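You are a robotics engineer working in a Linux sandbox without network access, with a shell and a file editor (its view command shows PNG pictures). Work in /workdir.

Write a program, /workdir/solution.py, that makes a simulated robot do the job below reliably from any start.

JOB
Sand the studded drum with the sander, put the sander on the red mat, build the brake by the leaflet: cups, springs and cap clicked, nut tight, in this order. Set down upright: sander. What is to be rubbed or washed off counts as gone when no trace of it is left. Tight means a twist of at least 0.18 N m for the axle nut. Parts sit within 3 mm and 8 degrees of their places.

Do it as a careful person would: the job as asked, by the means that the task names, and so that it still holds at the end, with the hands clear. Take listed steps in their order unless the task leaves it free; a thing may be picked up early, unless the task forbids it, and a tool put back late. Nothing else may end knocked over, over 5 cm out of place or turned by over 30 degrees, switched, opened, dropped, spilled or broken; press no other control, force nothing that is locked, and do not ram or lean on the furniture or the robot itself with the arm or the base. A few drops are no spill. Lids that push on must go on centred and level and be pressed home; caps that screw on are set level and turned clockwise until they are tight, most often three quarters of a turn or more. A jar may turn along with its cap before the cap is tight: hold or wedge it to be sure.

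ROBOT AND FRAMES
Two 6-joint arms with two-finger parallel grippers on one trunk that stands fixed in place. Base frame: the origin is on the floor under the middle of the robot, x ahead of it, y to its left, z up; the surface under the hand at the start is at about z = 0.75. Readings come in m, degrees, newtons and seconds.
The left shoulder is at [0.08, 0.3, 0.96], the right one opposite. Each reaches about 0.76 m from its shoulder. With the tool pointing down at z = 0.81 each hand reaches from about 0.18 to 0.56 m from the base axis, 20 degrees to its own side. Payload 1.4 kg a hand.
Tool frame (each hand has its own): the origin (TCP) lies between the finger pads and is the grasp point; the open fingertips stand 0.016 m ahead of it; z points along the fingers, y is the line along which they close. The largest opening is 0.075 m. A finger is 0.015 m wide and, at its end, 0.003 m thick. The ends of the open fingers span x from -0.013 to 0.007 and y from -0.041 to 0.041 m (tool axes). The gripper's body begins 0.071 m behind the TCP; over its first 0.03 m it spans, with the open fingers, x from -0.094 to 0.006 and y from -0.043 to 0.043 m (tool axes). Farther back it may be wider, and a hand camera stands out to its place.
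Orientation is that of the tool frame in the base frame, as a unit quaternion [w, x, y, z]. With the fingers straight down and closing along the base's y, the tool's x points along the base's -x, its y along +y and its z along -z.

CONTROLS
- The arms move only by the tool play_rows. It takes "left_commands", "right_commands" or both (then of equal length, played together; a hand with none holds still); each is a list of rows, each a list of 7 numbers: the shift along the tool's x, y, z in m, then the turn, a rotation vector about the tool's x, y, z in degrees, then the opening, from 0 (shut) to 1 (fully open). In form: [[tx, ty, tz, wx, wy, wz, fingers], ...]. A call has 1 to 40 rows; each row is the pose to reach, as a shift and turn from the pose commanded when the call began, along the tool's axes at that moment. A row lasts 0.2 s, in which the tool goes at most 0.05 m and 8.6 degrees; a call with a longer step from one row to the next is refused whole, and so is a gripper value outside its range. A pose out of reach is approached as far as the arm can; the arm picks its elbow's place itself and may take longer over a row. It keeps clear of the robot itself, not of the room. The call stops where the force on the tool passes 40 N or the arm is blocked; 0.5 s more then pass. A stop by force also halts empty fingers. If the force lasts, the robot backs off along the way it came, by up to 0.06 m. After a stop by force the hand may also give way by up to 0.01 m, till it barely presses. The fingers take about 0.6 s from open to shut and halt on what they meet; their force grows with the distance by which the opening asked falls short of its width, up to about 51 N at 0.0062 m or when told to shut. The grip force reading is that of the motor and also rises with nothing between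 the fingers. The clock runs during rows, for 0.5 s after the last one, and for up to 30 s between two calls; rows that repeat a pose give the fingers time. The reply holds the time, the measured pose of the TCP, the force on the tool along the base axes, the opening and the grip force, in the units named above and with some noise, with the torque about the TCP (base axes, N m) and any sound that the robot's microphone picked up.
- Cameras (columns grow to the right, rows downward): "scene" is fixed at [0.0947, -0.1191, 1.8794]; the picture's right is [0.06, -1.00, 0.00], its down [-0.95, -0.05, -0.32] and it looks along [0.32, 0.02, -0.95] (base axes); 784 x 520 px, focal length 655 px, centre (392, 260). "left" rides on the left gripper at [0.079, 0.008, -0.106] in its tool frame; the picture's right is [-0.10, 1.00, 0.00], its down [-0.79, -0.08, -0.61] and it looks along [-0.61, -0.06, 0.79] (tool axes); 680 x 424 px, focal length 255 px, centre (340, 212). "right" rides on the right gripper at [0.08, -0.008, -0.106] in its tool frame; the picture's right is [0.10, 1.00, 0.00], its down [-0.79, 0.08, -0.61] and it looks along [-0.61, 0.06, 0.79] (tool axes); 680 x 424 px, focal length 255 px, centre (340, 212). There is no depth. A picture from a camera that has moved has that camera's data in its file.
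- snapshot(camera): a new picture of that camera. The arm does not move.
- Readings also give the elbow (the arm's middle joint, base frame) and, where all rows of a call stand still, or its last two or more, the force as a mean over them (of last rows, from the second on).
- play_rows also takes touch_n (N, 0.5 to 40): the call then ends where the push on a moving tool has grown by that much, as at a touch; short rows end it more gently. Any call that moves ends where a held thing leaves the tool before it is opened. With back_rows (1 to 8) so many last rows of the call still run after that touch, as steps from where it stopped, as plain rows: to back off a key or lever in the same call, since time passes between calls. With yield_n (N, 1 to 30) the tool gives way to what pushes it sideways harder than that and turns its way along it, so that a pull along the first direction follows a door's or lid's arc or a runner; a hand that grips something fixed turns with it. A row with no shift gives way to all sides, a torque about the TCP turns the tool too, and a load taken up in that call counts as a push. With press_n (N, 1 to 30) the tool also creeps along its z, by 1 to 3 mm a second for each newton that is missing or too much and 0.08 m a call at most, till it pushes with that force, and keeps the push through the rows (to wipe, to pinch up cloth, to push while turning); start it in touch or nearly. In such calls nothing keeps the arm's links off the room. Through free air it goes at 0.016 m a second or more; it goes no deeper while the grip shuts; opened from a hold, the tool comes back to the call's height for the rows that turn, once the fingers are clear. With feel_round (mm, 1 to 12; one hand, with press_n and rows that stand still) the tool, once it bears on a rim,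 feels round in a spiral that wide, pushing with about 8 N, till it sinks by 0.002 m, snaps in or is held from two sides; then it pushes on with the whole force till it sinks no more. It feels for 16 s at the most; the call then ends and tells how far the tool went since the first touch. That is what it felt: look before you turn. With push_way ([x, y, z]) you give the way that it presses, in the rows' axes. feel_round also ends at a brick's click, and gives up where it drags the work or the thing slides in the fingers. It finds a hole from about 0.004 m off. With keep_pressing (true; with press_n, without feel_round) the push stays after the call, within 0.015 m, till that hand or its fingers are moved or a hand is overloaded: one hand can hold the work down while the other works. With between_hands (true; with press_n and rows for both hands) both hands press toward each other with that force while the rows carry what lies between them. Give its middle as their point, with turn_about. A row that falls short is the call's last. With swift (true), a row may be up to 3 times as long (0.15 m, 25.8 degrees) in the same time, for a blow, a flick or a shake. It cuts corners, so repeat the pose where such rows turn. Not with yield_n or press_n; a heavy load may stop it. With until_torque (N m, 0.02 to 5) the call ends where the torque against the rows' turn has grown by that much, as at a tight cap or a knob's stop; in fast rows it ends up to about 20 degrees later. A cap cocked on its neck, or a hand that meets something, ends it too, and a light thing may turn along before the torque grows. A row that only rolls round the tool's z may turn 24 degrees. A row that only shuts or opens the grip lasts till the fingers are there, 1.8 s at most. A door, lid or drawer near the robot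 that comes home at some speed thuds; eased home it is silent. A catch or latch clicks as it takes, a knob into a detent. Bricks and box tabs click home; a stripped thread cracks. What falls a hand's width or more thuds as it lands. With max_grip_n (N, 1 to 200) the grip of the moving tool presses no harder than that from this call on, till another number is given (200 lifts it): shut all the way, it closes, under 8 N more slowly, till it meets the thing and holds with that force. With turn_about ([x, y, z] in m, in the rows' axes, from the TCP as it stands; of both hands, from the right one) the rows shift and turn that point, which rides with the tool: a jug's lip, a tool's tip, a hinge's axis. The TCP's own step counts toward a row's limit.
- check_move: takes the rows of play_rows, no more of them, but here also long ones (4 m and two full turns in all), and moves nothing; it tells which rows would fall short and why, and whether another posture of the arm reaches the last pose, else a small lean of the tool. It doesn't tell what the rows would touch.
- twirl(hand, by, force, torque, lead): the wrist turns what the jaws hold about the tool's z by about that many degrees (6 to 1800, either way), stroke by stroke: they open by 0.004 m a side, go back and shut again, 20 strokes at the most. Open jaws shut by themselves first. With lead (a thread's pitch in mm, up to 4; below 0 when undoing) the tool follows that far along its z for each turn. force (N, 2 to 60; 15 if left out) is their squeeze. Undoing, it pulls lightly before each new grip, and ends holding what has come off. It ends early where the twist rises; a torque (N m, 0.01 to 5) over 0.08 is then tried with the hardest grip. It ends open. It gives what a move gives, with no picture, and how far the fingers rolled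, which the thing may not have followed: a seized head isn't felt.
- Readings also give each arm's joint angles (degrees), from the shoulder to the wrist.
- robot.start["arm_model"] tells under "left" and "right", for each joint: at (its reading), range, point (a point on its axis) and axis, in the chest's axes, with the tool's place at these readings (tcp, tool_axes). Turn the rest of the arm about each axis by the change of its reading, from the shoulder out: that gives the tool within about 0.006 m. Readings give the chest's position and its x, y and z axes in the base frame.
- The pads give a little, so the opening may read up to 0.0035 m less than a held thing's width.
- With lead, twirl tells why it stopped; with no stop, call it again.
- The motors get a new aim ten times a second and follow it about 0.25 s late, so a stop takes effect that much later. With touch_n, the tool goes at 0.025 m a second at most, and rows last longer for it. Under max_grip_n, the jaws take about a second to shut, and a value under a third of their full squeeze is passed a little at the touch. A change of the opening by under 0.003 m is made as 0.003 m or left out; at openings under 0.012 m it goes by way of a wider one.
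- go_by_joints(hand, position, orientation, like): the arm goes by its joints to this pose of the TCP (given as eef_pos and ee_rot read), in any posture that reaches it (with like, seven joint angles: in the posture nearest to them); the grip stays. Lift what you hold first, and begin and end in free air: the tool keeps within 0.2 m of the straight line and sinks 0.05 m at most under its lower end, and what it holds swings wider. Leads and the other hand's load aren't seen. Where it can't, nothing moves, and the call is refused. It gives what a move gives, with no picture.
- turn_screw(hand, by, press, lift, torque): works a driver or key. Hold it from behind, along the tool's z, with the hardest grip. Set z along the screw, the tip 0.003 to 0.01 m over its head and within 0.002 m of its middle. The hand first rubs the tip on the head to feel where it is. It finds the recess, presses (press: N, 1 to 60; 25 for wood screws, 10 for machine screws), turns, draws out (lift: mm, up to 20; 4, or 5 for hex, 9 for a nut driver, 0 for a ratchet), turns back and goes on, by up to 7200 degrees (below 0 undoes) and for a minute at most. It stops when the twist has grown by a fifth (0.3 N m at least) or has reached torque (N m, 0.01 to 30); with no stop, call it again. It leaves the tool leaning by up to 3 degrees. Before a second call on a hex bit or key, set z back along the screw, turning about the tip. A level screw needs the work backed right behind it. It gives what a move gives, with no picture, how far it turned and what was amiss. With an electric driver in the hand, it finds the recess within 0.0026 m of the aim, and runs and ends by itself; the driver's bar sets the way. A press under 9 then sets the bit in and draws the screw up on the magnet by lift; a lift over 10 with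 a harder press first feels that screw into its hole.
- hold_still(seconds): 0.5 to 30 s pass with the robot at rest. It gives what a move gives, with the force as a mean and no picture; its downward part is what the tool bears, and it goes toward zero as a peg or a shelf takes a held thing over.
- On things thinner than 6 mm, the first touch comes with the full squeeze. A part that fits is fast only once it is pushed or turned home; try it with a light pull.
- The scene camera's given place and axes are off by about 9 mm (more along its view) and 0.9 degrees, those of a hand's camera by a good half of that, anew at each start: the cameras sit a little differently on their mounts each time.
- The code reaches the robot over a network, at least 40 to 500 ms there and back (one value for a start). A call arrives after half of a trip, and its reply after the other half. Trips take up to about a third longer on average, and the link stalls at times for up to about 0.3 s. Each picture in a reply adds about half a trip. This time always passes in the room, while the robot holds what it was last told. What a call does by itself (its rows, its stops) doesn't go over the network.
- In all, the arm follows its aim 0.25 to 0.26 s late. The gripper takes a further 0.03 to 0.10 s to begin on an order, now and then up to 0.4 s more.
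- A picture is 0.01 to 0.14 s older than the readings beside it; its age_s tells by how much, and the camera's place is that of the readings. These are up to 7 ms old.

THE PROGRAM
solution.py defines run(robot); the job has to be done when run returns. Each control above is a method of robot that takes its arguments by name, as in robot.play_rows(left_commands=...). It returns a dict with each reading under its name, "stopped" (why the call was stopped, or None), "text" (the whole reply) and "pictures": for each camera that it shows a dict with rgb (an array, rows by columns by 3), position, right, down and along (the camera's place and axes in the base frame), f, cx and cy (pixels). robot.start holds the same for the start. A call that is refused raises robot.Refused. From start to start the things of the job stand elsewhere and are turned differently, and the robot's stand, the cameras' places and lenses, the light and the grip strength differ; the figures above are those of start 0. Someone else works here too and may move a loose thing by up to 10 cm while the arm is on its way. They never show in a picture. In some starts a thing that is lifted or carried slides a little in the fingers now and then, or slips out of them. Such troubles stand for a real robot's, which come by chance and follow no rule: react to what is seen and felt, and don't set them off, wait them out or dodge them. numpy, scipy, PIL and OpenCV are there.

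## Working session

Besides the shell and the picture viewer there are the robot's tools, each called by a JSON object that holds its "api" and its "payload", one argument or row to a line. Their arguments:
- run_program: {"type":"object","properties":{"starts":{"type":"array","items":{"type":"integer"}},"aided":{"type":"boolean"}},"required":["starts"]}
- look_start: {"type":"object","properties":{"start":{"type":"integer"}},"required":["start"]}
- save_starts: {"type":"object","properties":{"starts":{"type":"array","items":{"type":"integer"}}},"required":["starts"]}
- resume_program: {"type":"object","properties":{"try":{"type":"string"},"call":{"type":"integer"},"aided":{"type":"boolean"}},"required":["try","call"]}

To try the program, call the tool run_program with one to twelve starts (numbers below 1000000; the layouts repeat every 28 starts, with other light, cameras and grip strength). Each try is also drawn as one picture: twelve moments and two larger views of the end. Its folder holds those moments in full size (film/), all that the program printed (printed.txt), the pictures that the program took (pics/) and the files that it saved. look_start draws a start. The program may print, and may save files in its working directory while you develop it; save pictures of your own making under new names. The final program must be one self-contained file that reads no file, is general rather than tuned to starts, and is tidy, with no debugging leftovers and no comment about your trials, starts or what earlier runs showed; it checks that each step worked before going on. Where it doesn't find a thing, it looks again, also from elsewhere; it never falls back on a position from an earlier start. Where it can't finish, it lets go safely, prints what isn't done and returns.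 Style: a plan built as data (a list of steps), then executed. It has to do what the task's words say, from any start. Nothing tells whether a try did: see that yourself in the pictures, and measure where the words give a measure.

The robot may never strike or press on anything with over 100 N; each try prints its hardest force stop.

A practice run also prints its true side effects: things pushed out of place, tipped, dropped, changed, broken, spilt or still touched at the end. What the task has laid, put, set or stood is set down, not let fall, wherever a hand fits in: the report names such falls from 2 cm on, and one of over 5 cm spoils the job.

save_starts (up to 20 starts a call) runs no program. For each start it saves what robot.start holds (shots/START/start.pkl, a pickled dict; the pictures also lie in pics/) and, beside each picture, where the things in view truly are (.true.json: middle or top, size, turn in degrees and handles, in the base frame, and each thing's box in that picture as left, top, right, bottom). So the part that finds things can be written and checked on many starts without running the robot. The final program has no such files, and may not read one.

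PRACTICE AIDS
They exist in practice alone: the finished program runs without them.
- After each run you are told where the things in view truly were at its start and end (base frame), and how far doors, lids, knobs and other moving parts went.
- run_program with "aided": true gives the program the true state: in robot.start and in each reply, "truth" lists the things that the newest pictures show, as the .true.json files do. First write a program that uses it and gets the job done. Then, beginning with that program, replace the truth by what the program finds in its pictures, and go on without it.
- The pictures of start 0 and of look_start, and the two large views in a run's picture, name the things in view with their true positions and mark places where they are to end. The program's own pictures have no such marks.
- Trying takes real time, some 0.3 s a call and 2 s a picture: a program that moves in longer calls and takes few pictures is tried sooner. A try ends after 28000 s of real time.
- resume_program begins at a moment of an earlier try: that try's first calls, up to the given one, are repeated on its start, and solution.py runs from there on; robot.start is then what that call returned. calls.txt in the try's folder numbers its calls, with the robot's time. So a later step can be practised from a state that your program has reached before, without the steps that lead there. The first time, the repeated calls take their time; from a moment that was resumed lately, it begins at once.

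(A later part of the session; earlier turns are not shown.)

```bash
cd /workdir; ls; for r in runs/083_*; do echo $r; grep -E "FAILED|END" $r/log.txt | cut -c1-160 | tail -5; done; wc -l src/*.py
```

```text
pics
runs
shots
solution.py
src
start0
tmp
runs/083_start122
[1217] FAILED click the cap on the cap is not where it should be fit:3118 insert:3063 fetch:1867 tug:1758 close_on:1701 look:1696
[1220] FAILED click the cap on the left hand was held up on its way find_again:2875 views_of:2834 travel:1431 move:1444
[1229] FAILED click the cap on the cap is out of reach fit:3118 insert:3063 fetch:1868
[1237] FAILED click the cap on the cap is not where it should be fit:3118 insert:3063 fetch:1867 tug:1758 close_on:1701 look:1696
[1237] END failed 17 the cap is not where it should be
runs/083_start125
[1136] END ok
runs/083_start126
[1141] END ok
runs/083_start133
[430] FAILED click the near spring in the spring was out of reach and has been drawn nearer fit:3118 insert:3063 fetch:1861 tug:1768
[940] FAILED set the nut on the spindle the nut is not where it should be fit:3118 insert:3063 fetch:1870 take:1783 grip:1720 close_on:1703 look:1696
[1182] FAILED click the cap on the cap is not where it should be fit:3118 insert:3063 fetch:1870 take:1783 grip:1724
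[1198] FAILED click the cap on the cap is not where it should be fit:3118 insert:3063 fetch:1870 take:1783 grip:1724
[1232] END ok
runs/083_start134
[97] FAILED sand the drum there is no place where both hands can lift the drum sand_drum:3000 bring_drum_near:3123 lifting_place:2294
[97] END failed 1 there is no place where both hands can lift the drum
runs/083_start135
[1160] FAILED tighten the nut the nut is not in the hand tighten_nut:3158 tighten:2564
[1168] FAILED tighten the nut the nut is not in the hand tighten_nut:3158 tighten:2564
[1178] FAILED tighten the nut the nut is not in the hand tighten_nut:3158 tighten:2564
[1186] FAILED tighten the nut the nut is not in the hand tighten_nut:3158 tighten:2564
[1186] END failed 16 the nut is not in the hand
runs/083_start137
[326] FAILED click the far spring in the spring was out of reach and has been drawn nearer fit:3118 insert:3063 fetch:1861 tug:1768
[346] FAILED click the far spring in the spring was out of reach and has been drawn nearer fit:3118 insert:3063 fetch:1861 tug:1768
[422] FAILED click the near spring in the spring was out of reach and has been drawn nearer fit:3118 insert:3063 fetch:1861 tug:1768
[440] FAILED click the near spring in the spring is not where it should be fit:3118 insert:3063 fetch:1870 take:1783 grip:1724
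[1146] END ok
runs/083_start138
[222] FAILED set the wheel cylinder in its pocket the wheel cylinder sat askew fit:3119 check_seat:3058
[460] FAILED click the far spring in the spring was out of reach and has been drawn nearer fit:3118 insert:3063 fetch:1861 tug:1768
[533] FAILED click the near spring in the spring is not where it should be fit:3118 insert:3063 fetch:1870 take:1783 grip:1724
[1289] END ok
runs/083_start139
[557] FAILED click the near spring in the spring was out of reach and has been drawn nearer fit:3118 insert:3063 fetch:1861 tug:1768
[585] FAILED click the near spring in the spring was out of reach and has been drawn nearer fit:3118 insert:3063 fetch:1861 tug:1768
[606] FAILED click the near spring in the spring was out of reach and has been drawn nearer fit:3118 insert:3063 fetch:1861 tug:1768
[634] FAILED click the near spring in the spring was out of reach and has been drawn nearer fit:3118 insert:3063 fetch:1861 tug:1768
[634] END failed 9 the spring was out of reach and has been drawn nearer
runs/083_start144
[1166] FAILED click the cap on something is in the way at the cap fit:3118 insert:3063 fetch:1870 take:1783 grip:1720 close_on:1708
[1182] FAILED click the cap on something is in the way at the cap fit:3118 insert:3063 fetch:1870 take:1783 grip:1720 close_on:1708
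[1186] FAILED click the cap on the cap is not where it should be fit:3118 insert:3063 fetch:1870 take:1783 grip:1720 close_on:1701 look:1696
[1198] FAILED click the cap on the cap is not where it should be fit:3118 insert:3063 fetch:1870 take:1783 grip:1720 close_on:1703 look:1696
[1242] END ok
runs/083_start147
[618] FAILED click the right cup on the cup is out of reach stand_up:1894 fetch:1868
[631] FAILED click the right cup on the cup is out of reach stand_up:1894 fetch:1868
[667] FAILED click the right cup on the cup is out of reach stand_up:1894 fetch:1868
[703] FAILED click the right cup on the cup is out of reach stand_up:1894 fetch:1868
[703] END failed 6 the cup is out of reach
runs/083_start152
[241] FAILED lay the left shoe on its pins the left shoe is not where it should be fit:3118 insert:3063 fetch:1870 take:1786 go:984 follow:975 play:919 check_ho
[1161] END ok
   130 src/a_base.py
   139 src/b_shape.py
   146 src/c_fit.py
    73 src/d_kin.py
    41 src/dev0.py
    25 src/dev1.py
   146 src/e_belief.py
    68 src/f_parts.py
   319 src/g_hand.py
   162 src/h_room.py
   153 src/i_kinds.py
   185 src/j_cell.py
   151 src/k_route.py
   445 src/l_moves.py
   104 src/m_sand.py
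   285 src/n_drum.py
    79 src/o_nut.py
   192 src/p_find.py
   211 src/q_survey.py
   281 src/r_job.py
  3335 total
```

```bash
cd /workdir; cat src/o_nut.py src/r_job.py
```

```text
# ---------------------------------------------------------------------------------------------
# The nut is run down in strokes: the leaning hand swings round the spindle like a spanner.
# ---------------------------------------------------------------------------------------------

NUT_START, NUT_SEAT, SPANNER_FLOOR, SPANNER_OPENING, STROKE = 151.0, 142.0, 145.5, 36.0, 60.0
SNUG, TIGHT = 0.09, 0.25   # N m, beyond what it takes to run the nut down


def spanner_plan(cell, nut):
    """The hand that turns the nut, and its pose on the plate at the start of a stroke."""
    yaws, plans = np.arange(0, 360, 5), []
    for hand, pitch in itertools.product(cell.hands, PITCHES):
        room, poses = cell.room(hand, [nut]), rz(yaws) @ pinch(SPANNER_FLOOR, pitch)
        tools = cell.plate.pose @ poses
        costs = np.maximum(strain(room.joints(tools)), strain(room.joints(shift(z=10) @ tools)))
        reached = costs < np.inf
        costs[reached] += np.where(room.arm_gap(tools[reached], room.joints(tools[reached])) > 8, 0, np.inf)
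        worst = np.max([np.roll(costs, k) for k in range(-1, int(STROKE / 5) + 2)], 0)
        plans.append((worst.min(), hand, poses[worst.argmin()]))
    cost, hand, start = min(plans, key=lambda plan: plan[0])
    if cost == np.inf:
        raise Failed("no hand can turn the nut")
    LOG("spanner", cost, hand.side, lean(start), heading(start[:3, 2]))
    return hand, start


def tighten(cell, nut):
    hand, start = spanner_plan(cell, nut)

    def at(angle):
        return cell.plate.pose @ rz(-angle) @ start

    def angle_at(pose):
        return wrap(heading(at(0)[:3, 1]) - heading(pose[:3, 1]))

    def swing(last, pace, rest=0, **options):
        angles = np.linspace(angle_at(hand.pose), last, int(abs(last - angle_at(hand.pose)) / pace) + 2)
        return hand.follow([hand.joints_for(at(angle)) for angle in [*angles[1:], *[last] * rest]], **options)

    def twist():
        return hand.torque[2] - (np.median(running) if len(running) > 4 else 0.1)

    running, snug, firm = [], False, 0
    cell.travel(hand, cell.room(hand).clear_of(at(0), 25), SPANNER_OPENING)
    for stroke in range(50):
        if stroke % 6 == 0:
            nut.loosen([0, 0, 1.5, 0, 0, 4])
            cell.look(hand, [*cell.marks, nut])
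        if stroke == 0:
            hand.go(at(0), 8)
        first = (angle_at(nut.pose) + 5) % STROKE - 5
        swing(first, ROW_TURN)
        hand.settle(at(first), GRIP_POINT, (2.5, 3), 2)
        hand.play([hand.aim], 0)
        if not -4 < hand.opening - NUT.grasps[0].width < 4:
            raise Failed("the nut is not in the hand")
        before = angle_at(hand.pose)
        while angle_at(hand.pose) < STROKE - 6:
            last = angle_at(hand.pose)
            stopped = swing(min(last + 11, STROKE) if snug else STROKE, 6, 4 if snug else 1, until_torque=0.6)
            LOG("turn", stroke, hand.opening, angle_at(hand.pose), hand.torque[2] * 10, twist() * 10, (stopped or "")[:60], (inv(cell.plate.pose) @ nut.pose)[2, 3])
            snug = snug or bool(stopped) or twist() > SNUG
            firm += twist() > TIGHT or angle_at(hand.pose) < last + 1
            tight = firm >= 2 or twist() > 1.7 * TIGHT
            if tight:
                break
            hand.sync()
        running += [hand.torque[2]] * (not snug)
        nut.base = nut.base @ rz(before - angle_at(hand.pose))
        let_go(hand, SPANNER_OPENING - hand.opening)
        if tight:
            break
    cell.back_off(hand, 30)
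    nut.loosen([0, 0, 1.5, 0, 0, 4])
    cell.look(hand, [*cell.marks, nut])
    if not tight or (inv(cell.plate.pose) @ nut.pose)[2, 3] > NUT_SEAT + 2.5:
        raise Failed("the nut is not tight")


# ---------------------------------------------------------------------------------------------
# The steps of the job. Each can be begun again after a mishap, and checks its own result.
# ---------------------------------------------------------------------------------------------


def sand_drum(cell):
    drum, rusty, tried = cell.the(DRUM), EIGHTHS, {angle: [] for angle in EIGHTHS}
    if cell.setbacks >= 2 or distance_from(nearer_hand(cell, drum), drum) > SANDING_REACH:
        empty_hands(cell)
        bring_drum_near(cell, drum)
    outward = heading(drum.pose[:3, 3] - shoulder(nearer_hand(cell, drum).side))
    hand = fetch(cell, cell.the(SANDER), shift(*drum.pose[:2, 3], 100) @ rz(outward) @ spins(4), 10).hand
    for _ in range(6):
        rusty = rusty_ones(cell, hand, drum, rusty)
        if not len(rusty):
            return
        for angle in rusty:
            with contextlib.suppress(NoWay):
                rub(cell, hand, drum, angle, tried[angle])
    raise Failed("some rust is left on the drum")


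def put_sander_on_mat(cell):
    sander, mat = cell.the(SANDER), cell.the(MAT)
    leg = fetch(cell, sander, mat.pose @ shift(z=5) @ spins(24))
    set_down(cell, leg.hand, leg.target)
    if np.linalg.norm((sander.pose - mat.pose)[:2, 3]) > 15:
        raise Failed("the sander is not on the mat")


def seated_pose(cell, seat):
    """Of a seat's poses, the one nearest to its thing."""
    return min(seat.poses, key=functools.partial(twist, inv(cell.plate.pose) @ cell.fitted[seat].pose))


def off_seat(cell, seat, pressed):
    """How far a fitted thing is from its seat, as a share of what is allowed; before it is pressed it may sit higher."""
    thing, pose = cell.fitted[seat], cell.plate.pose @ seated_pose(cell, seat)
    off = apply(thing.pose, thing.kind.middle) - apply(pose, thing.kind.middle)
    LOG("sits", off, lean(inv(pose) @ thing.pose), TT(thing))
    if seat.captive:
        return max(off[2], 0) / (4 if seat.deep else 2.9 if pressed else seat.entry + 4)
    tilt = lean(inv(pose) @ thing.pose) / (30 if thing.kind is SPRING else 8 if pressed else 15)
    return max(tilt, np.linalg.norm(off) / 2.9 if pressed else max(np.hypot(*off[:2]) / 3.5, abs(off[2]) / (seat.entry + 1)))


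def check_seat(cell, hand, seat, pressed=True):
    """Makes sure that a thing is in its seat; where one picture leaves doubt, others are taken from other sides."""
    thing = cell.fitted[seat]
    things = list(dict.fromkeys([*cell.marks, thing]))
    heights = np.arange(0, seat.entry + 1, 3) if seat.forces else ()
    if cell.look(hand, things, heights=heights) and off_seat(cell, seat, pressed) < (0.7 if pressed else 1):
        return
    thing.loosen([0, 0, 4, 0, 0, 0] if seat.captive else ASTRAY)
    sightings = 0
    for _, pose in itertools.islice(outlooks(cell, hand, apply(thing.pose, thing.kind.middle)), 3):
        with contextlib.suppress(NoWay):
            cell.travel(hand, pose)
            sightings += cell.look(hand, things, heights=heights)
    if sightings < 2 and seat.captive:
        return
    if sightings < 2 or off_seat(cell, seat, pressed) >= 1:
        del cell.fitted[seat]
        if sightings < 2:
            raise Lost(thing, "is not in its seat")
        if thing.kind is CYLINDER:
            put_aside(cell, thing)
        raise Failed(f"the {thing.kind.name} sat askew")


def insert(cell, seat, thing):
    """Brings a loose part to its seat and lets it go there; gives the hand that did it."""
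    leg = fetch(cell, thing, cell.plate.pose @ seat.poses, seat.entry + seat.clear)
    hand, goal, clicks = leg.hand, inv(cell.plate.pose) @ leg.target, leg.hand.clicks
    held = within_reach(cell, hand, leg.target, (leg.grasp.above, seat.entry + seat.clear), seat.point)
    Insertion(cell, thing, seat, inv(cell.plate.pose) @ held, leg.grasp.above).run()
    if seat.forces and hand.clicks == clicks and not (seat.clicks and leg.grasp.above):
        bear_down(hand, seat.forces[:3])
    if hand.clicks > clicks:
        cell.clicked.add(thing)
    height = (inv(cell.plate.pose @ goal) @ thing.pose)[2, 3]
    let_go(hand, seat.spare)
    cell.fitted[seat] = thing
    thing.put(goal, JUST_SEATED + [0, 0, max(height, 0), 5 * (seat.kind is SPRING), 0, 0], cell.plate)
    cell.back_off(hand, 40)
    return hand


def has_entered(cell, seat, thing):
    """Whether a thing is so far down the spindle that it needs no more than a press."""
    return height_on_spindle(cell, thing) - seat.poses[0, 2, 3] < (seat.entry - seat.bite if seat.forces else 2.5)


def press_home(cell, hand, seat):
    """Presses a thing till it clicks or, if it is not made to click, till it is seen to be home."""
    thing = cell.fitted[seat]
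    for count, allowed in enumerate((0, 0.55, 0.55, 0.7, 0.9)):
        if thing in cell.clicked:
            cell.look(hand, [*cell.marks, thing])
            return
        check_seat(cell, hand, seat, False)
        if not seat.clicks and off_seat(cell, seat, True) < allowed:
            return
        if count and seat.captive and not has_entered(cell, seat, thing):
            del cell.fitted[seat]
            break
        if count < 4:
            clicks = sum(each.clicks for each in cell.hands)
            hand = press(cell, thing, cell.plate.pose @ seated_pose(cell, seat), seat.forces)
            play = [0, 0, 1, 5 * (seat.kind is SPRING), 0, 0] if seat.clicks else [0, 0, 3, 2, 2, 0]
            thing.put(seated_pose(cell, seat), JUST_SEATED + play, cell.plate)
            if sum(each.clicks for each in cell.hands) > clicks:
                cell.clicked.add(thing)
    if seat.clicks:
        del cell.fitted[seat]
    raise Failed(f"the {thing.kind.name} does not go home")


def fit(cell, seat):
    hand = nearer_hand(cell, cell.plate)
    if seat not in cell.fitted:
        thing = min((thing for thing in cell.things if thing.kind is seat.kind and thing not in cell.fitted.values()),
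                    key=lambda thing: (not thing.holder, height_on_spindle(cell, thing), np.linalg.norm((thing.pose - cell.the(DRUM).pose)[:2, 3])))
        if seat.captive and thing.holder not in cell.hands and has_entered(cell, seat, thing):   # it has slipped in
            thing.put(seat.poses[0], JUST_SEATED, cell.plate)
            cell.fitted[seat] = thing
        else:
            hand = insert(cell, seat, thing)
    (press_home if seat.forces else check_seat)(cell, hand, seat)


def bring_drum_near(cell, drum):
    goal = lifting_place(cell, drum)
    for thing, gap in in_the_way(cell, drum, goal[None, :2, 3]).items():
        if gap[0] < 10 and movable(cell, thing):
            put_aside(cell, thing, goal[:2, 3])
    slide_drum(cell, drum, goal)


def fit_drum(cell, seat):
    drum = cell.the(DRUM)
    for _ in range(4):
        plan = carry_plan(cell, drum, drum.pose @ DRUM.turns, np.zeros(4))
        if plan:
            break
        bring_drum_near(cell, drum)
    else:
        raise Failed("the drum cannot be brought within reach of both hands")
    place, grasps, goal = plan
    goal = inv(cell.plate.pose) @ goal
    try:
        yoke = take_drum(cell, drum, place, grasps)
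        yoke.bear((5, 9, 11))
        yoke.settle(shift(z=25) @ yoke.place, (8, 6, 2), 10)
        Lowering(cell, drum, seat, goal).run()
        yoke.bear((7, 3, 0))
    except Failed:
        leave_drum(cell, drum, shift(*drum.pose[:2, 3]) @ rz(heading(drum.pose[:3, 0])), None, JUST_FOUND)
        raise
    turned = rz(heading((inv(cell.plate.pose @ goal) @ drum.pose)[:3, 0]))
    leave_drum(cell, drum, goal @ turned, cell.plate, [0.5, 0.5, 1.5, 0.3, 0.3, 3])
    cell.fitted[seat] = drum
    cell.look(cell.hands[0], [drum])
    check_seat(cell, cell.hands[1], seat)


def tighten_nut(cell):
    tighten(cell, cell.the(NUT))


# ---------------------------------------------------------------------------------------------
# The plan, and its execution.
# ---------------------------------------------------------------------------------------------

ANY_WAY, ACROSS = spins(24), rz([90, -90])
CLICK = {"forces": (14, 20, 25, 30), "clicks": True}


@dataclass
class Step:
    words: str
    action: object
    seat: Seat = None

    def do(self, cell):
        self.action(cell, *[self.seat] if self.seat else [])


PLAN = [
    Step("find the things", survey),
    Step("sand the drum", sand_drum),
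    Step("put the sander on the red mat", put_sander_on_mat),
    Step("set the wheel cylinder in its pocket", fit, Seat(CYLINDER, shift(POCKET, 0, DECK) @ ACROSS, 4.2, doubt=3.0)),
    *(Step(f"lay the {kind.name} on its pins", fit, Seat(kind, shift(z=SHOE_WEB)[None], 11, point=(0, side * HOLD_DOWN[1], 0)))
      for kind, side in ((RIGHT_SHOE, -1), (LEFT_SHOE, 1))),
    *(Step(f"click the {name} cup on", fit, Seat(CUP, shift(0, side * HOLD_DOWN[1], SHOE_WEB + 2.1) @ ANY_WAY, 7.8, slack=4, **CLICK))
      for name, side in (("right", -1), ("left", 1))),
    *(Step(f"click the {name} spring in", fit,
           Seat(SPRING, shift(side * SPRING_HOLE[0], 0, SHOE_WEB + 7.3) @ ACROSS, 7.5, point=(0, 0, -13), slack=4, **CLICK))
      for name, side in (("far", 1), ("near", -1))),
    Step("slide the inner bearing down the spindle", fit,
         Seat(BEARING, shift(z=COLLAR_TOP) @ ANY_WAY, SHOULDER_TOP - COLLAR_TOP, 32, captive=True)),
    Step("slide the spacer down the spindle", fit,
         Seat(SPACER, shift(z=COLLAR_TOP + 12) @ ANY_WAY, SHOULDER_TOP - COLLAR_TOP - 12, 32, captive=True)),
    Step("lower the drum over the shoes", fit_drum, Seat(DRUM, shift(z=DRUM_FOOT) @ ANY_WAY, 44, 85, (0, 0, 40), captive=True)),
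    Step("press the outer bearing into the hub", fit,
         Seat(BEARING, shift(z=127) @ ANY_WAY, 11.5, 32, bite=1.7, forces=(10, 18, 25, 29, 29), spare=8, captive=True)),
    Step("lay the washer on", fit, Seat(WASHER, shift(z=139) @ ANY_WAY, 17.4, 15, spare=8, captive=True)),
    Step("set the nut on the spindle", fit, Seat(NUT, shift(z=NUT_START) @ ANY_WAY, 5.4, spare=8)),
    Step("tighten the nut", tighten_nut),
    Step("click the cap on", fit, Seat(CAP, shift(z=133) @ ANY_WAY, 6, 35, spare=8, **CLICK)),
]
ATTEMPTS = 14


def free_hands(cell):
    for hand in cell.hands:
        if not hand.parked:
            hand.weight *= bool(hand.held)
            hand.relax()
            if not hand.held and hand.jaws == 0:
                hand.play([hand.aim], hand.opening + 10)
            cell.back_off(hand, 40 * (cell.room(hand).free(hand.pose[None], hand.opening)[0] < WAY_MARGIN))


def empty_hands(cell):
    for hand in cell.hands:
        if hand.held:
            put_aside(cell, hand.held)


def recover(cell, failure):
    """Frees the hands, finds what was lost, sets down what is held and sets up what has tipped over."""
    free_hands(cell)
    for thing in list(cell.lost):
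        find_again(cell, thing)
        cell.lost.remove(thing)
    if not isinstance(failure, Lost):
        empty_hands(cell)
    for thing in cell.things:
        if thing.kind in TIPPED:
            empty_hands(cell)
            stand_up(cell, thing)


def carry_out(cell, step):
    """Does a step, beginning it again after a mishap; raises Failed if it cannot be done."""
    failure = None
    for cell.setbacks in range(ATTEMPTS):
        try:
            if failure:
                recover(cell, failure)
            return step.do(cell)
        except Failed as error:
            failure = error
            print(f"{step.words}: {failure}")
            LOG("FAILED", step.words, failure, WHERE())
            if isinstance(failure, Hopeless):
                break
            if isinstance(failure, Lost):
                cell.lost.add(failure.thing)
    raise failure


def run(robot):
    cell = Cell(robot)
    for number, step in enumerate(PLAN):
        try:
            carry_out(cell, step)
        except Failed:
            with contextlib.suppress(Failed):
                free_hands(cell)
                empty_hands(cell)
            print("Not done:", "; ".join(step.words for step in PLAN[number:]))
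            break
    else:
        print("The job is done.")
    with contextlib.suppress(Failed):
        cell.park_all()
```

```bash
cd /workdir; cat src/l_moves.py
```

```text
# ---------------------------------------------------------------------------------------------
# Taking, setting down, fitting and pressing.
# ---------------------------------------------------------------------------------------------

GRIP_POINT = np.array([0.0, 0.0, 11.0])
RESTING, JUST_SEATED, ASTRAY = np.array([[2, 2, 0.3, 0.1, 0.1, 3], [1, 1, 1.5, 1.5, 1.5, 1.5], [5, 5, 4, 7, 7, 7]])   # doubts
SPRING_REACH = 612.0   # farther from the shoulder, the arm is too unsteady to lift a spring


def distance_from(hand, thing):
    return np.hypot(*(thing.pose[:3, 3] - shoulder(hand.side))[:2])


def close_on(cell, thing, hand, grasp, source):
    """Brings the jaws round a thing, which counts as lying at a pose, and shuts them; gives how far off they are."""
    thing.base = thing.base @ inv(thing.pose) @ source
    jaws = min(grasp.width + thing.kind.spare, FULL_OPENING) if grasp.width else 0

    def at(back):
        return backed(thing.pose @ grasp.pose, back)

    def look(reach, least):
        if not cell.look(hand, [thing], reach, least=least):
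            raise Lost(thing)
        if thing.kind is SPRING and twist(thing.pose, source) > 22:
            raise Failed("the spring has rolled over")

    cell.travel(hand, cell.room(hand).clear_of(at(0), 50), min(jaws + 20, FULL_OPENING))
    look(24, max(0.42 - 0.03 * cell.setbacks, 0.3))   # glare and mirrored wood may swallow many of its edges
    hand.go(at(24), 12, jaws)
    look(8, 0.3)
    hand.settle(at(22), GRIP_POINT, (2.0, 4), 3)
    hand.go(at(0), 6)
    if hand.settle(at(0), GRIP_POINT, (1.8, 1.2)) > 5:
        hand.shunned.append(at(0))
        raise Failed(f"something is in the way at the {thing.kind.name}")
    if finger_height(at(0), jaws) < (3.2 if thing.kind is SPRING else 2):
        hand.bears, hand.push = GRIP_POINT, -3 * UP
        hand.follow([hand.joints_for(shift(z=-2) @ at(0))] * 2)
    hand.play([hand.aim], 0)
    hand.push = np.zeros(3)
    LOG("took", thing.kind.name, hand.side, "off", pose_step(inv(hand.pose) @ at(0)), "opening", hand.opening, hand.force)
    return pose_step(inv(hand.pose) @ at(0))


def grip(cell, thing, leg):
    hand, grasp = leg.hand, leg.grasp
    off = close_on(cell, thing, hand, grasp, leg.source)
    if not -5 < hand.opening - grasp.width < 3:
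        hand.shunned.append(hand.pose)
        hand.play([hand.aim], grasp.width + thing.kind.spare)
        raise Lost(thing)
    hand.held, hand.grasp = thing, grasp
    pivot = shift(*GRIP_POINT) @ ry(angle_of(*(way_back(hand.pose) @ hand.pose[:3, :3])[[2, 0]]))
    rolled = shift(z=BARREL_HEIGHT) @ rx(grasp.roll) @ shift(z=-BARREL_HEIGHT)
    tilt = 1.7 if len(thing.kind.turns) >= 6 else 3.0
    thing.put(step_pose(off * [1, 0, 1, 0, 1, 0]) @ inv(grasp.pose) @ rolled, [1.5, 0.6, 1.5, tilt, tilt, 1.5], hand, pivot)


def way_to_draw(cell, thing, hand, pose):
    """The clear shift along the bench that best brings a thing nearer to a hand, or round an obstacle; None if there is none."""
    room, inward = cell.room(hand, [thing]), unit((shoulder(hand.side) - thing.pose[:3, 3]) * [1, 1, 0])
    points = np.r_[apply(thing.pose, thing.kind.points[::20]), apply(pose, finger_points(20)[::5])]
    ways = np.array([length * apply(rz(aside), inward) for aside in range(-80, 81, 20) for length in (55, 40, 25, 15)])

    def gains(start):
        gaps = room.gap(points + start + np.linspace(6 * unit(ways), ways, 6)[:, :, None], far=8).min(0)
        reached = ~np.isnan(room.joints(np.array([shift(*start + way) @ pose for way in ways]))).any(1)
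        return np.where(reached & (gaps > 2.5), ways @ inward + 3 * gaps, -np.inf)

    totals = [gain + 0.6 * gains(way).max(initial=0) if gain > -np.inf else gain for way, gain in zip(ways, gains(np.zeros(3)))]
    return ways[np.argmax(totals)] if max(totals) > 45 else None


def tug(cell, thing):
    """Pinches what the fingertips can reach of a far thing, and draws it nearer along the bench; returns if it cannot."""
    for _ in range(4):
        hold = best_hold(cell, thing, thing.kind.tugs, thing.kind.spare)
        if not hold:
            return
        hand, grasp, source = hold
        way = way_to_draw(cell, thing, hand, source @ grasp.pose)
        if way is None:
            hand.shunned.append(source @ grasp.pose)
            continue
        close_on(cell, thing, hand, grasp, source)
        LOG("tug", way, grasp.width)
        hand.push = -2 * UP * (finger_height(hand.pose, hand.opening) < 3)
        hand.go(shift(*way) @ hand.pose, 6)
        if grasp.width:
            let_go(hand, thing.kind.spare + 10)
        else:   # opened down here, raking fingers would wedge between hook and coil
            hand.relax()
            hand.go(shift(z=20) @ hand.pose, 7)
        thing.put(shift(*way) @ thing.pose, RESTING)
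        raise Lost(thing, "was out of reach and has been drawn nearer")


def height_on_spindle(cell, thing):
    """How high up the spindle a thing is; infinite if it is elsewhere."""
    place = apply(inv(cell.plate.pose), thing.pose[:3, 3])
    return place[2] if np.hypot(*place[:2]) < 12 else np.inf


def threaded(cell, thing):
    return height_on_spindle(cell, thing) < SHOULDER_TOP - 4


def take(cell, thing, leg):
    hand = leg.hand
    grip(cell, thing, leg)
    hand.weight, hand.bears = thing.kind.weight, apply(thing.base, thing.kind.middle)
    if not threaded(cell, thing):
        hand.go(cell.room(hand).raised(hand.pose, hand.pose[2, 3] + 35), 12)
    cell.look(hand, [thing])


def let_go(hand, spare):
    hand.weight, hand.held = 0.0, None
    hand.relax()
    hand.play([hand.aim], hand.opening + spare)


def tool_for(hand, pose):
    """The pose of the tool at which what it holds is at a pose."""
    return pose @ inv(hand.held.pose) @ hand.pose


def within_reach(cell, hand, pose, heights, point=(0, 0, 0)):
    """A pose for a held thing, turned about a point of it as far as its slant in the hand and the arm's reach ask."""
    room, slant = cell.room(hand), pose_step(hand.grasp.pose @ inv(hand.pose) @ hand.held.pose)[3:]
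    for share in (0, 0.25, 0.5, 0.75, 1):
        turned = pose @ shift(*point) @ turn(share * slant) @ inv(shift(*point))
        if not np.isnan(room.joints(np.array([tool_for(hand, shift(z=height) @ turned) for height in heights]))).any():
            if share: LOG("slant", share, slant)
            return turned
    return pose


def set_down(cell, hand, pose):
    thing = hand.held
    for floor in (other for other in cell.things if other.kind in (MAT, BEARING) and not other.holder):
        if np.linalg.norm((floor.pose - pose)[:2, 3]) < 15:
            place = inv(floor.pose) @ pose
            cell.travel(hand, cell.room(hand).raised(tool_for(hand, shift(z=25) @ pose), tool_for(hand, shift(z=55) @ pose)[2, 3]))
            if not cell.look(hand, [floor], 24):
                raise Lost(floor)
            pose = shift(*(floor.pose @ place - pose)[:2, 3]) @ pose
    held = within_reach(cell, hand, pose, (0, 25))
    cell.travel(hand, tool_for(hand, shift(z=25) @ held))
    cell.look(hand, [thing])
    hand.go(tool_for(hand, shift(z=5) @ held), 8)
    hand.settle(tool_for(hand, shift(z=4) @ held), GRIP_POINT, (2, 2), 3)
    hand.push = -1.5 * UP
    hand.go(tool_for(hand, shift(z=-1) @ held), 3)
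    miss = (thing.pose - pose)[:3, 3]
    LOG("down", miss, hand.force)
    let_go(hand, thing.kind.spare)
    thing.put(shift(*miss[:2]) @ pose, RESTING + (thing.kind is SPRING) * np.array([0, 0, 0.5, 3, 3, 0]))
    cell.back_off(hand, 35)
    if not cell.look(hand, [thing], 16):
        raise Lost(thing)


def unload(cell, hand):
    """Lays down a thing that hangs so badly in the hand that it cannot be set down as it should stand."""
    thing, room = hand.held, cell.room(hand)
    middle = apply(inv(hand.pose) @ thing.pose, thing.kind.middle)
    poses, costs = [], []
    for (place, cost), yaw, pitch, roll in itertools.product(open_places(cell, thing), (-30, 0, 30), PITCHES, range(-90, 91, 45)):
        pose = tool_pose([0, 0, 0], heading(place - shoulder(hand.side)) + yaw, pitch, roll)
        lowest = apply(pose, np.r_[room.load, finger_points(hand.opening + thing.kind.spare)])[:, 2].min()
        poses.append(shift(*(place - apply(pose, middle))[:2], -lowest) @ pose)
        costs.append(cost + apply(poses[-1], middle)[2] / 3)
    poses = np.array(poses)
    costs = costs + strain(room.joints(poses)) + np.where(room.free(shift(z=8) @ poses, hand.opening) > 5, 0, np.inf)
    if costs.min() == np.inf:
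        raise Failed(f"there is no room for the {thing.kind.name}")
    cell.travel(hand, shift(z=30) @ poses[costs.argmin()])
    hand.go(poses[costs.argmin()], 4)
    let_go(hand, thing.kind.spare)
    thing.put(thing.pose, ASTRAY)
    raise Lost(thing, "hung badly in the hand and has been laid down")


def fetch(cell, thing, goals, rise=0.0):
    """Takes a thing so that it can be brought to one of some poses; gives that last leg."""
    if thing.kind is SPRING and not thing.holder and min(distance_from(hand, thing) for hand in cell.hands) > SPRING_REACH:
        tug(cell, thing)
    for count in range(10):
        leg = route(cell, thing, goals, rise, max(4.5 - 0.7 * count, 0.5))
        if not leg and thing.holder in cell.hands:
            unload(cell, thing.holder)
        elif not leg:
            tug(cell, thing)
            raise Lost(thing, "is out of reach")
        elif leg.hand.held is not thing:
            take(cell, thing, leg)
        elif leg.final:
            return leg
        else:
            set_down(cell, leg.hand, leg.target)
    raise Failed(f"no good hold on the {thing.kind.name}")


def put_aside(cell, thing, goal=None):
    """Sets a thing down on an open part of the bench, if it can be, off the drum's way to a goal."""
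    drum, goal = cell.the(DRUM), apply(cell.plate.pose, [*LIFTING_AREA.mean(0), 0])[:2] if goal is None else goal
    spots = (bench_spots(cell, thing, lambda spot: drum.holder or path_gaps(drum, goal[None], spot[None, :2])[0] > 55)
             or bench_spots(cell, thing))
    spots = [spot for spot, _ in spots]
    if not spots:
        raise Failed(f"there is no room for the {thing.kind.name}")
    leg = fetch(cell, thing, (np.array(spots)[:, None] @ thing.kind.turns[::len(thing.kind.turns) // 12 + 1]).reshape(-1, 4, 4))
    set_down(cell, leg.hand, leg.target)


def stand_up(cell, thing):
    """Turns a thing that has tipped over most of the way back, and lets it settle on the bench."""
    leaning = shift(z=-apply(rx(-70), thing.kind.points)[:, 2].min()) @ rx(-70)
    spots = np.array([spot for spot, _ in bench_spots(cell, thing)]).reshape(-1, 4, 4)
    leg = fetch(cell, thing, spots @ leaning)
    set_down(cell, leg.hand, leg.target)
    raise Lost(thing, "had tipped over and has been set up again")


@dataclass(eq=False)
class Seat:
    """Where a part belongs, in the plate's frame."""
    kind: Kind
    poses: np.ndarray
    entry: float          # how far above that it meets its mate
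    clear: float = 20.0   # from how much higher it has to come straight down
    point: tuple = (0, 0, 0)   # the point of it that is steered
    bite: float = 3.8     # how far past its mate's edge it is surely in
    slack: float = 2.3    # how far above it may stop
    forces: tuple = ()    # with which it is pressed home
    clicks: bool = False
    spare: float = 5.0    # how far the jaws open to let it go
    captive: bool = False   # on the spindle, where it can only be too high
    doubt: float = 2.0    # about its place in the hand, along the line of sight

    @property
    def deep(self):
        return self.entry > 30


class Insertion:
    """Lowers a held thing to a depth above a pose on the plate."""

    taps, capture = 24, 1.1   # the most taps, and from how far off one of them goes in

    def __init__(self, cell, thing, seat, goal, depth=0.0):
        self.cell, self.thing, self.hand, self.seat, self.goal, self.depth = cell, thing, thing.holder, seat, goal, depth
        self.point, self.shallow = apply(goal, seat.point), seat.entry < depth + 6
        self.probe, self.misses = apply(thing.base, seat.point), []

    def at(self, height, aside=(0, 0), tilt=(0, 0)):
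        moved = shift(*self.point + [*aside, height]) @ turn([*tilt, 0]) @ shift(*-self.point)
        return tool_for(self.hand, self.cell.plate.pose @ moved @ self.goal)

    @property
    def off(self):
        return apply(inv(self.cell.plate.pose) @ self.thing.pose, self.seat.point) - self.point

    @property
    def down(self):
        return self.off[2] < self.depth + self.seat.slack

    @property
    def well_in(self):
        return self.off[2] < self.seat.entry - self.seat.bite

    def look(self):
        before = self.thing.pose
        self.cell.look(self.hand, [*self.cell.marks, self.thing])
        if twist(before, self.thing.pose) > 25:
            raise Failed(f"the {self.thing.kind.name} has turned in the hand")

    def hover(self, height, aside, tolerance, tries):
        point = apply(inv(self.hand.pose) @ self.thing.pose, self.seat.point)
        self.hand.settle(self.at(height, aside), point, tolerance, tries)

    def sink(self, aside, force=3.0, step=8.0):
        """Goes down by a short stretch; a hard push is let up again at once. Tells how far it got."""
        hand, before, aims = self.hand, self.off[2], []
        hand.bears = apply(inv(hand.pose) @ self.thing.pose, self.thing.kind.middle)
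        strengths = (force, force, force, 3, 3) if force > 3 else (3,) * 4 if hand.push.any() else (0, 0, 1.5, 3, 3)
        for share, strength in zip((0.4, 0.75, 1, 1, 1), strengths):
            hand.push = -strength * UP
            aims += hand.lead([hand.joints_for(self.at(max(before - share * step, self.depth - 2 - 2 * bool(self.depth)), aside))])
        trouble = hand.play(aims, swift=force > 3)
        LOG("sink", np.array(aside), force, self.off, pose_step(inv(self.cell.plate.pose) @ self.thing.pose @ inv(self.goal))[3:], hand.force, TT(self.thing), (trouble or "")[:40])
        return before - self.off[2]

    def approach(self):
        """Comes over the entry; gives the doubt that is left about its place, which is widest along the line of sight."""
        height = self.seat.entry + self.seat.clear
        self.cell.travel(self.hand, self.at(height))
        self.look()
        self.hand.go(self.at(height - 4), 8)
        self.hover(height - 8, (0, 0), (2, 4), 3)
        sight = unit((inv(self.cell.plate.pose) @ self.hand.eye)[:2, 3] - self.point[:2])
        return np.array([sight / self.seat.doubt, [sight[1] / 1.1, -sight[0] / 1.1]])

    def rise(self, height, aside):
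        self.hand.push = np.zeros(3)
        self.hand.go(self.at(height, aside), 8)

    def tap(self, aside, look):
        """Comes down till something stops it, or it is well in."""
        entry = self.seat.entry
        self.rise(entry + 5, aside)
        if look:
            self.look()
        self.hover(entry + 3.5, aside, (0.8, 2.5), 4)
        while self.sink(aside) > 2 and self.off[2] > max(entry - 4, self.depth + 2):
            pass

    def enter(self):
        """Taps about the entry, at the likeliest places first, till the thing goes in."""
        asides = np.mgrid[-6:6.1:0.5, -6:6.1:0.5].reshape(2, -1).T
        chances = np.exp(-0.5 * np.square(asides @ self.approach().T).sum(1))
        if self.depth and self.shallow:
            self.tap(-4 * unit(self.point[:2] + [0.1, 0]), True)
            if self.went_in():
                return
        for attempt in range(self.taps):
            aim = asides[chances.argmax()]
            self.tap(aim, attempt % 4 == 0)
            if np.linalg.norm(self.off[:2] - aim) > 12:
                break
            if self.went_in():
                return
            for place, sureness in ((self.off[:2], 0.7), (aim, 0.25)):
                chances *= 1 - sureness * np.exp(-np.square((asides - place) / self.capture).sum(1))
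        raise Failed(f"the {self.thing.kind.name} does not go in")

    def went_in(self):
        """The camera's depth is rough, so a tap is also compared with those that have missed."""
        if self.well_in or not (self.shallow or self.seat.deep):
            return self.well_in
        level, mouth = apply(forward(self.hand.side, self.hand.joints), self.probe)[2], self.seat.entry + 1.5 * self.seat.deep
        LOG("level", level, np.array(self.misses))
        if self.misses and level < np.median(self.misses) - 1.4 and self.off[2] < mouth:
            if self.seat.deep:   # it has wedged
                self.sink(self.off[:2], 8.0)
            if self.down or self.well_in:
                return True
        if self.off[2] < mouth + 2.5:
            self.misses.append(level)
        return False

    def slide(self):
        """Follows the mate down, pushing as hard as the fit asks."""
        force, moved_at = 3.0, 3.0
        while force < 36:
            gain = self.sink(self.off[:2] * 0.6, force, 12.0)
            if gain > 1.5:
                moved_at = force
            if gain < 5:
                if self.off[2] < self.depth + 7 and gain <= 1.5 and force > moved_at:
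                    self.look()
                    if self.down:
                        return
                force += 3
        raise Failed(f"the {self.thing.kind.name} is stuck")

    def run(self):
        try:
            if not threaded(self.cell, self.thing):
                self.enter()
            if not self.down and not self.shallow:
                self.slide()
            if self.thing.kind is SPRING:   # its hooks have play in their holes
                self.hover(self.off[2], (0, 0), (1.3, 3), 3)
        except (Lost, NoWay):
            raise
        except Failed:
            self.withdraw()
            raise

    def withdraw(self):
        """Draws the thing out; one that has jammed on the spindle is left there for a fresh grip."""
        self.hand.shunned.append(self.at(self.depth))
        if self.seat.deep and self.well_in:
            place = shift(z=self.off[2]) @ self.goal
            let_go(self.hand, self.seat.spare)
            return self.thing.put(place, JUST_SEATED + [0, 0, 3, 0, 0, 0], self.cell.plate)
        self.hand.relax()
        self.hand.go(self.cell.room(self.hand).raised(self.hand.pose, self.hand.pose[2, 3] + self.seat.entry + 20 - self.off[2]), 8)


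def stiff_way(side, joints, point, most=10.0):
    """The way to push down on a point: leaning towards the line from the wrist, which would give way otherwise."""
    line = point - link_poses(side, joints)[3][:3, 3]
    slant = np.radians(min(angle_of(-line[2], np.hypot(*line[:2])), most))
    return unit(line * [1, 1, 0]) * np.sin(slant) - UP * np.cos(slant)


def bear_down(hand, forces):
    """Pushes down and lets up again, ever harder, till something clicks."""
    start, clicks = hand.pose, hand.clicks
    way = stiff_way(hand.side, hand.joints, apply(forward(hand.side, hand.joints), hand.bears))
    for force in forces:
        sunk = min(apply(hand.pose, hand.bears)[2] - apply(start, hand.bears)[2], 0)
        joints, aims = hand.joints_for(shift(z=sunk) @ start), []
        for strength in (6, 6, force, force, force, force, 3):
            hand.push = strength * way
            aims += hand.lead([joints])
        trouble = hand.play(aims, swift=True)
        LOG("bear", force, (trouble or "")[:60], hand.force, apply(hand.pose, hand.bears) - apply(start, hand.bears))
        if hand.clicks > clicks or trouble:
            break
    hand.relax()


def press(cell, thing, home, forces):
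    """Presses a thing home with the fingertips of a hand, and gives that hand."""
    hold = best_hold(cell, thing, thing.kind.touches, 0)
    if not hold:
        raise Failed(f"no hand can get at the {thing.kind.name}")
    hand, touch, source = hold
    turned, clicks = inv(thing.pose) @ source, hand.clicks

    def at(height):
        """A round thing that sits cocked is pressed on its high side."""
        place, lever = thing.pose @ turned, thing.kind.points[:, 0].max() / 3 * (len(thing.kind.turns) > 6)
        return shift(z=height) @ place @ shift(lever * np.clip(12 * place[2, 0], -1, 1)) @ touch.pose

    cell.travel(hand, at(20), touch.width)
    cell.look(hand, [*cell.marks, thing])
    hand.go(at(5), 8)
    cell.look(hand, [*cell.marks, thing])
    hand.settle(at(4), TIP_EDGE, (0.9, 2))
    hand.bears, hand.push = TIP_EDGE, -2.5 * UP
    hand.follow([hand.joints_for(at(height)) for height in (2, 0, -1, -1)])
    LOG("on", apply(inv(thing.pose) @ hand.pose, TIP_EDGE))
    if thing.kind is SPRING and hand.clicks == clicks:   # it may lean on its hooks
        hand.settle(shift(*(home - thing.pose)[:2, 3] @ home[:2, 1] * home[:2, 1]) @ at(-1), TIP_EDGE, (1.3, 4), 3)
        LOG("centred", apply(inv(home) @ hand.pose, TIP_EDGE))
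    if hand.clicks == clicks:
        bear_down(hand, forces)
    cell.back_off(hand, 35)
    return hand
```

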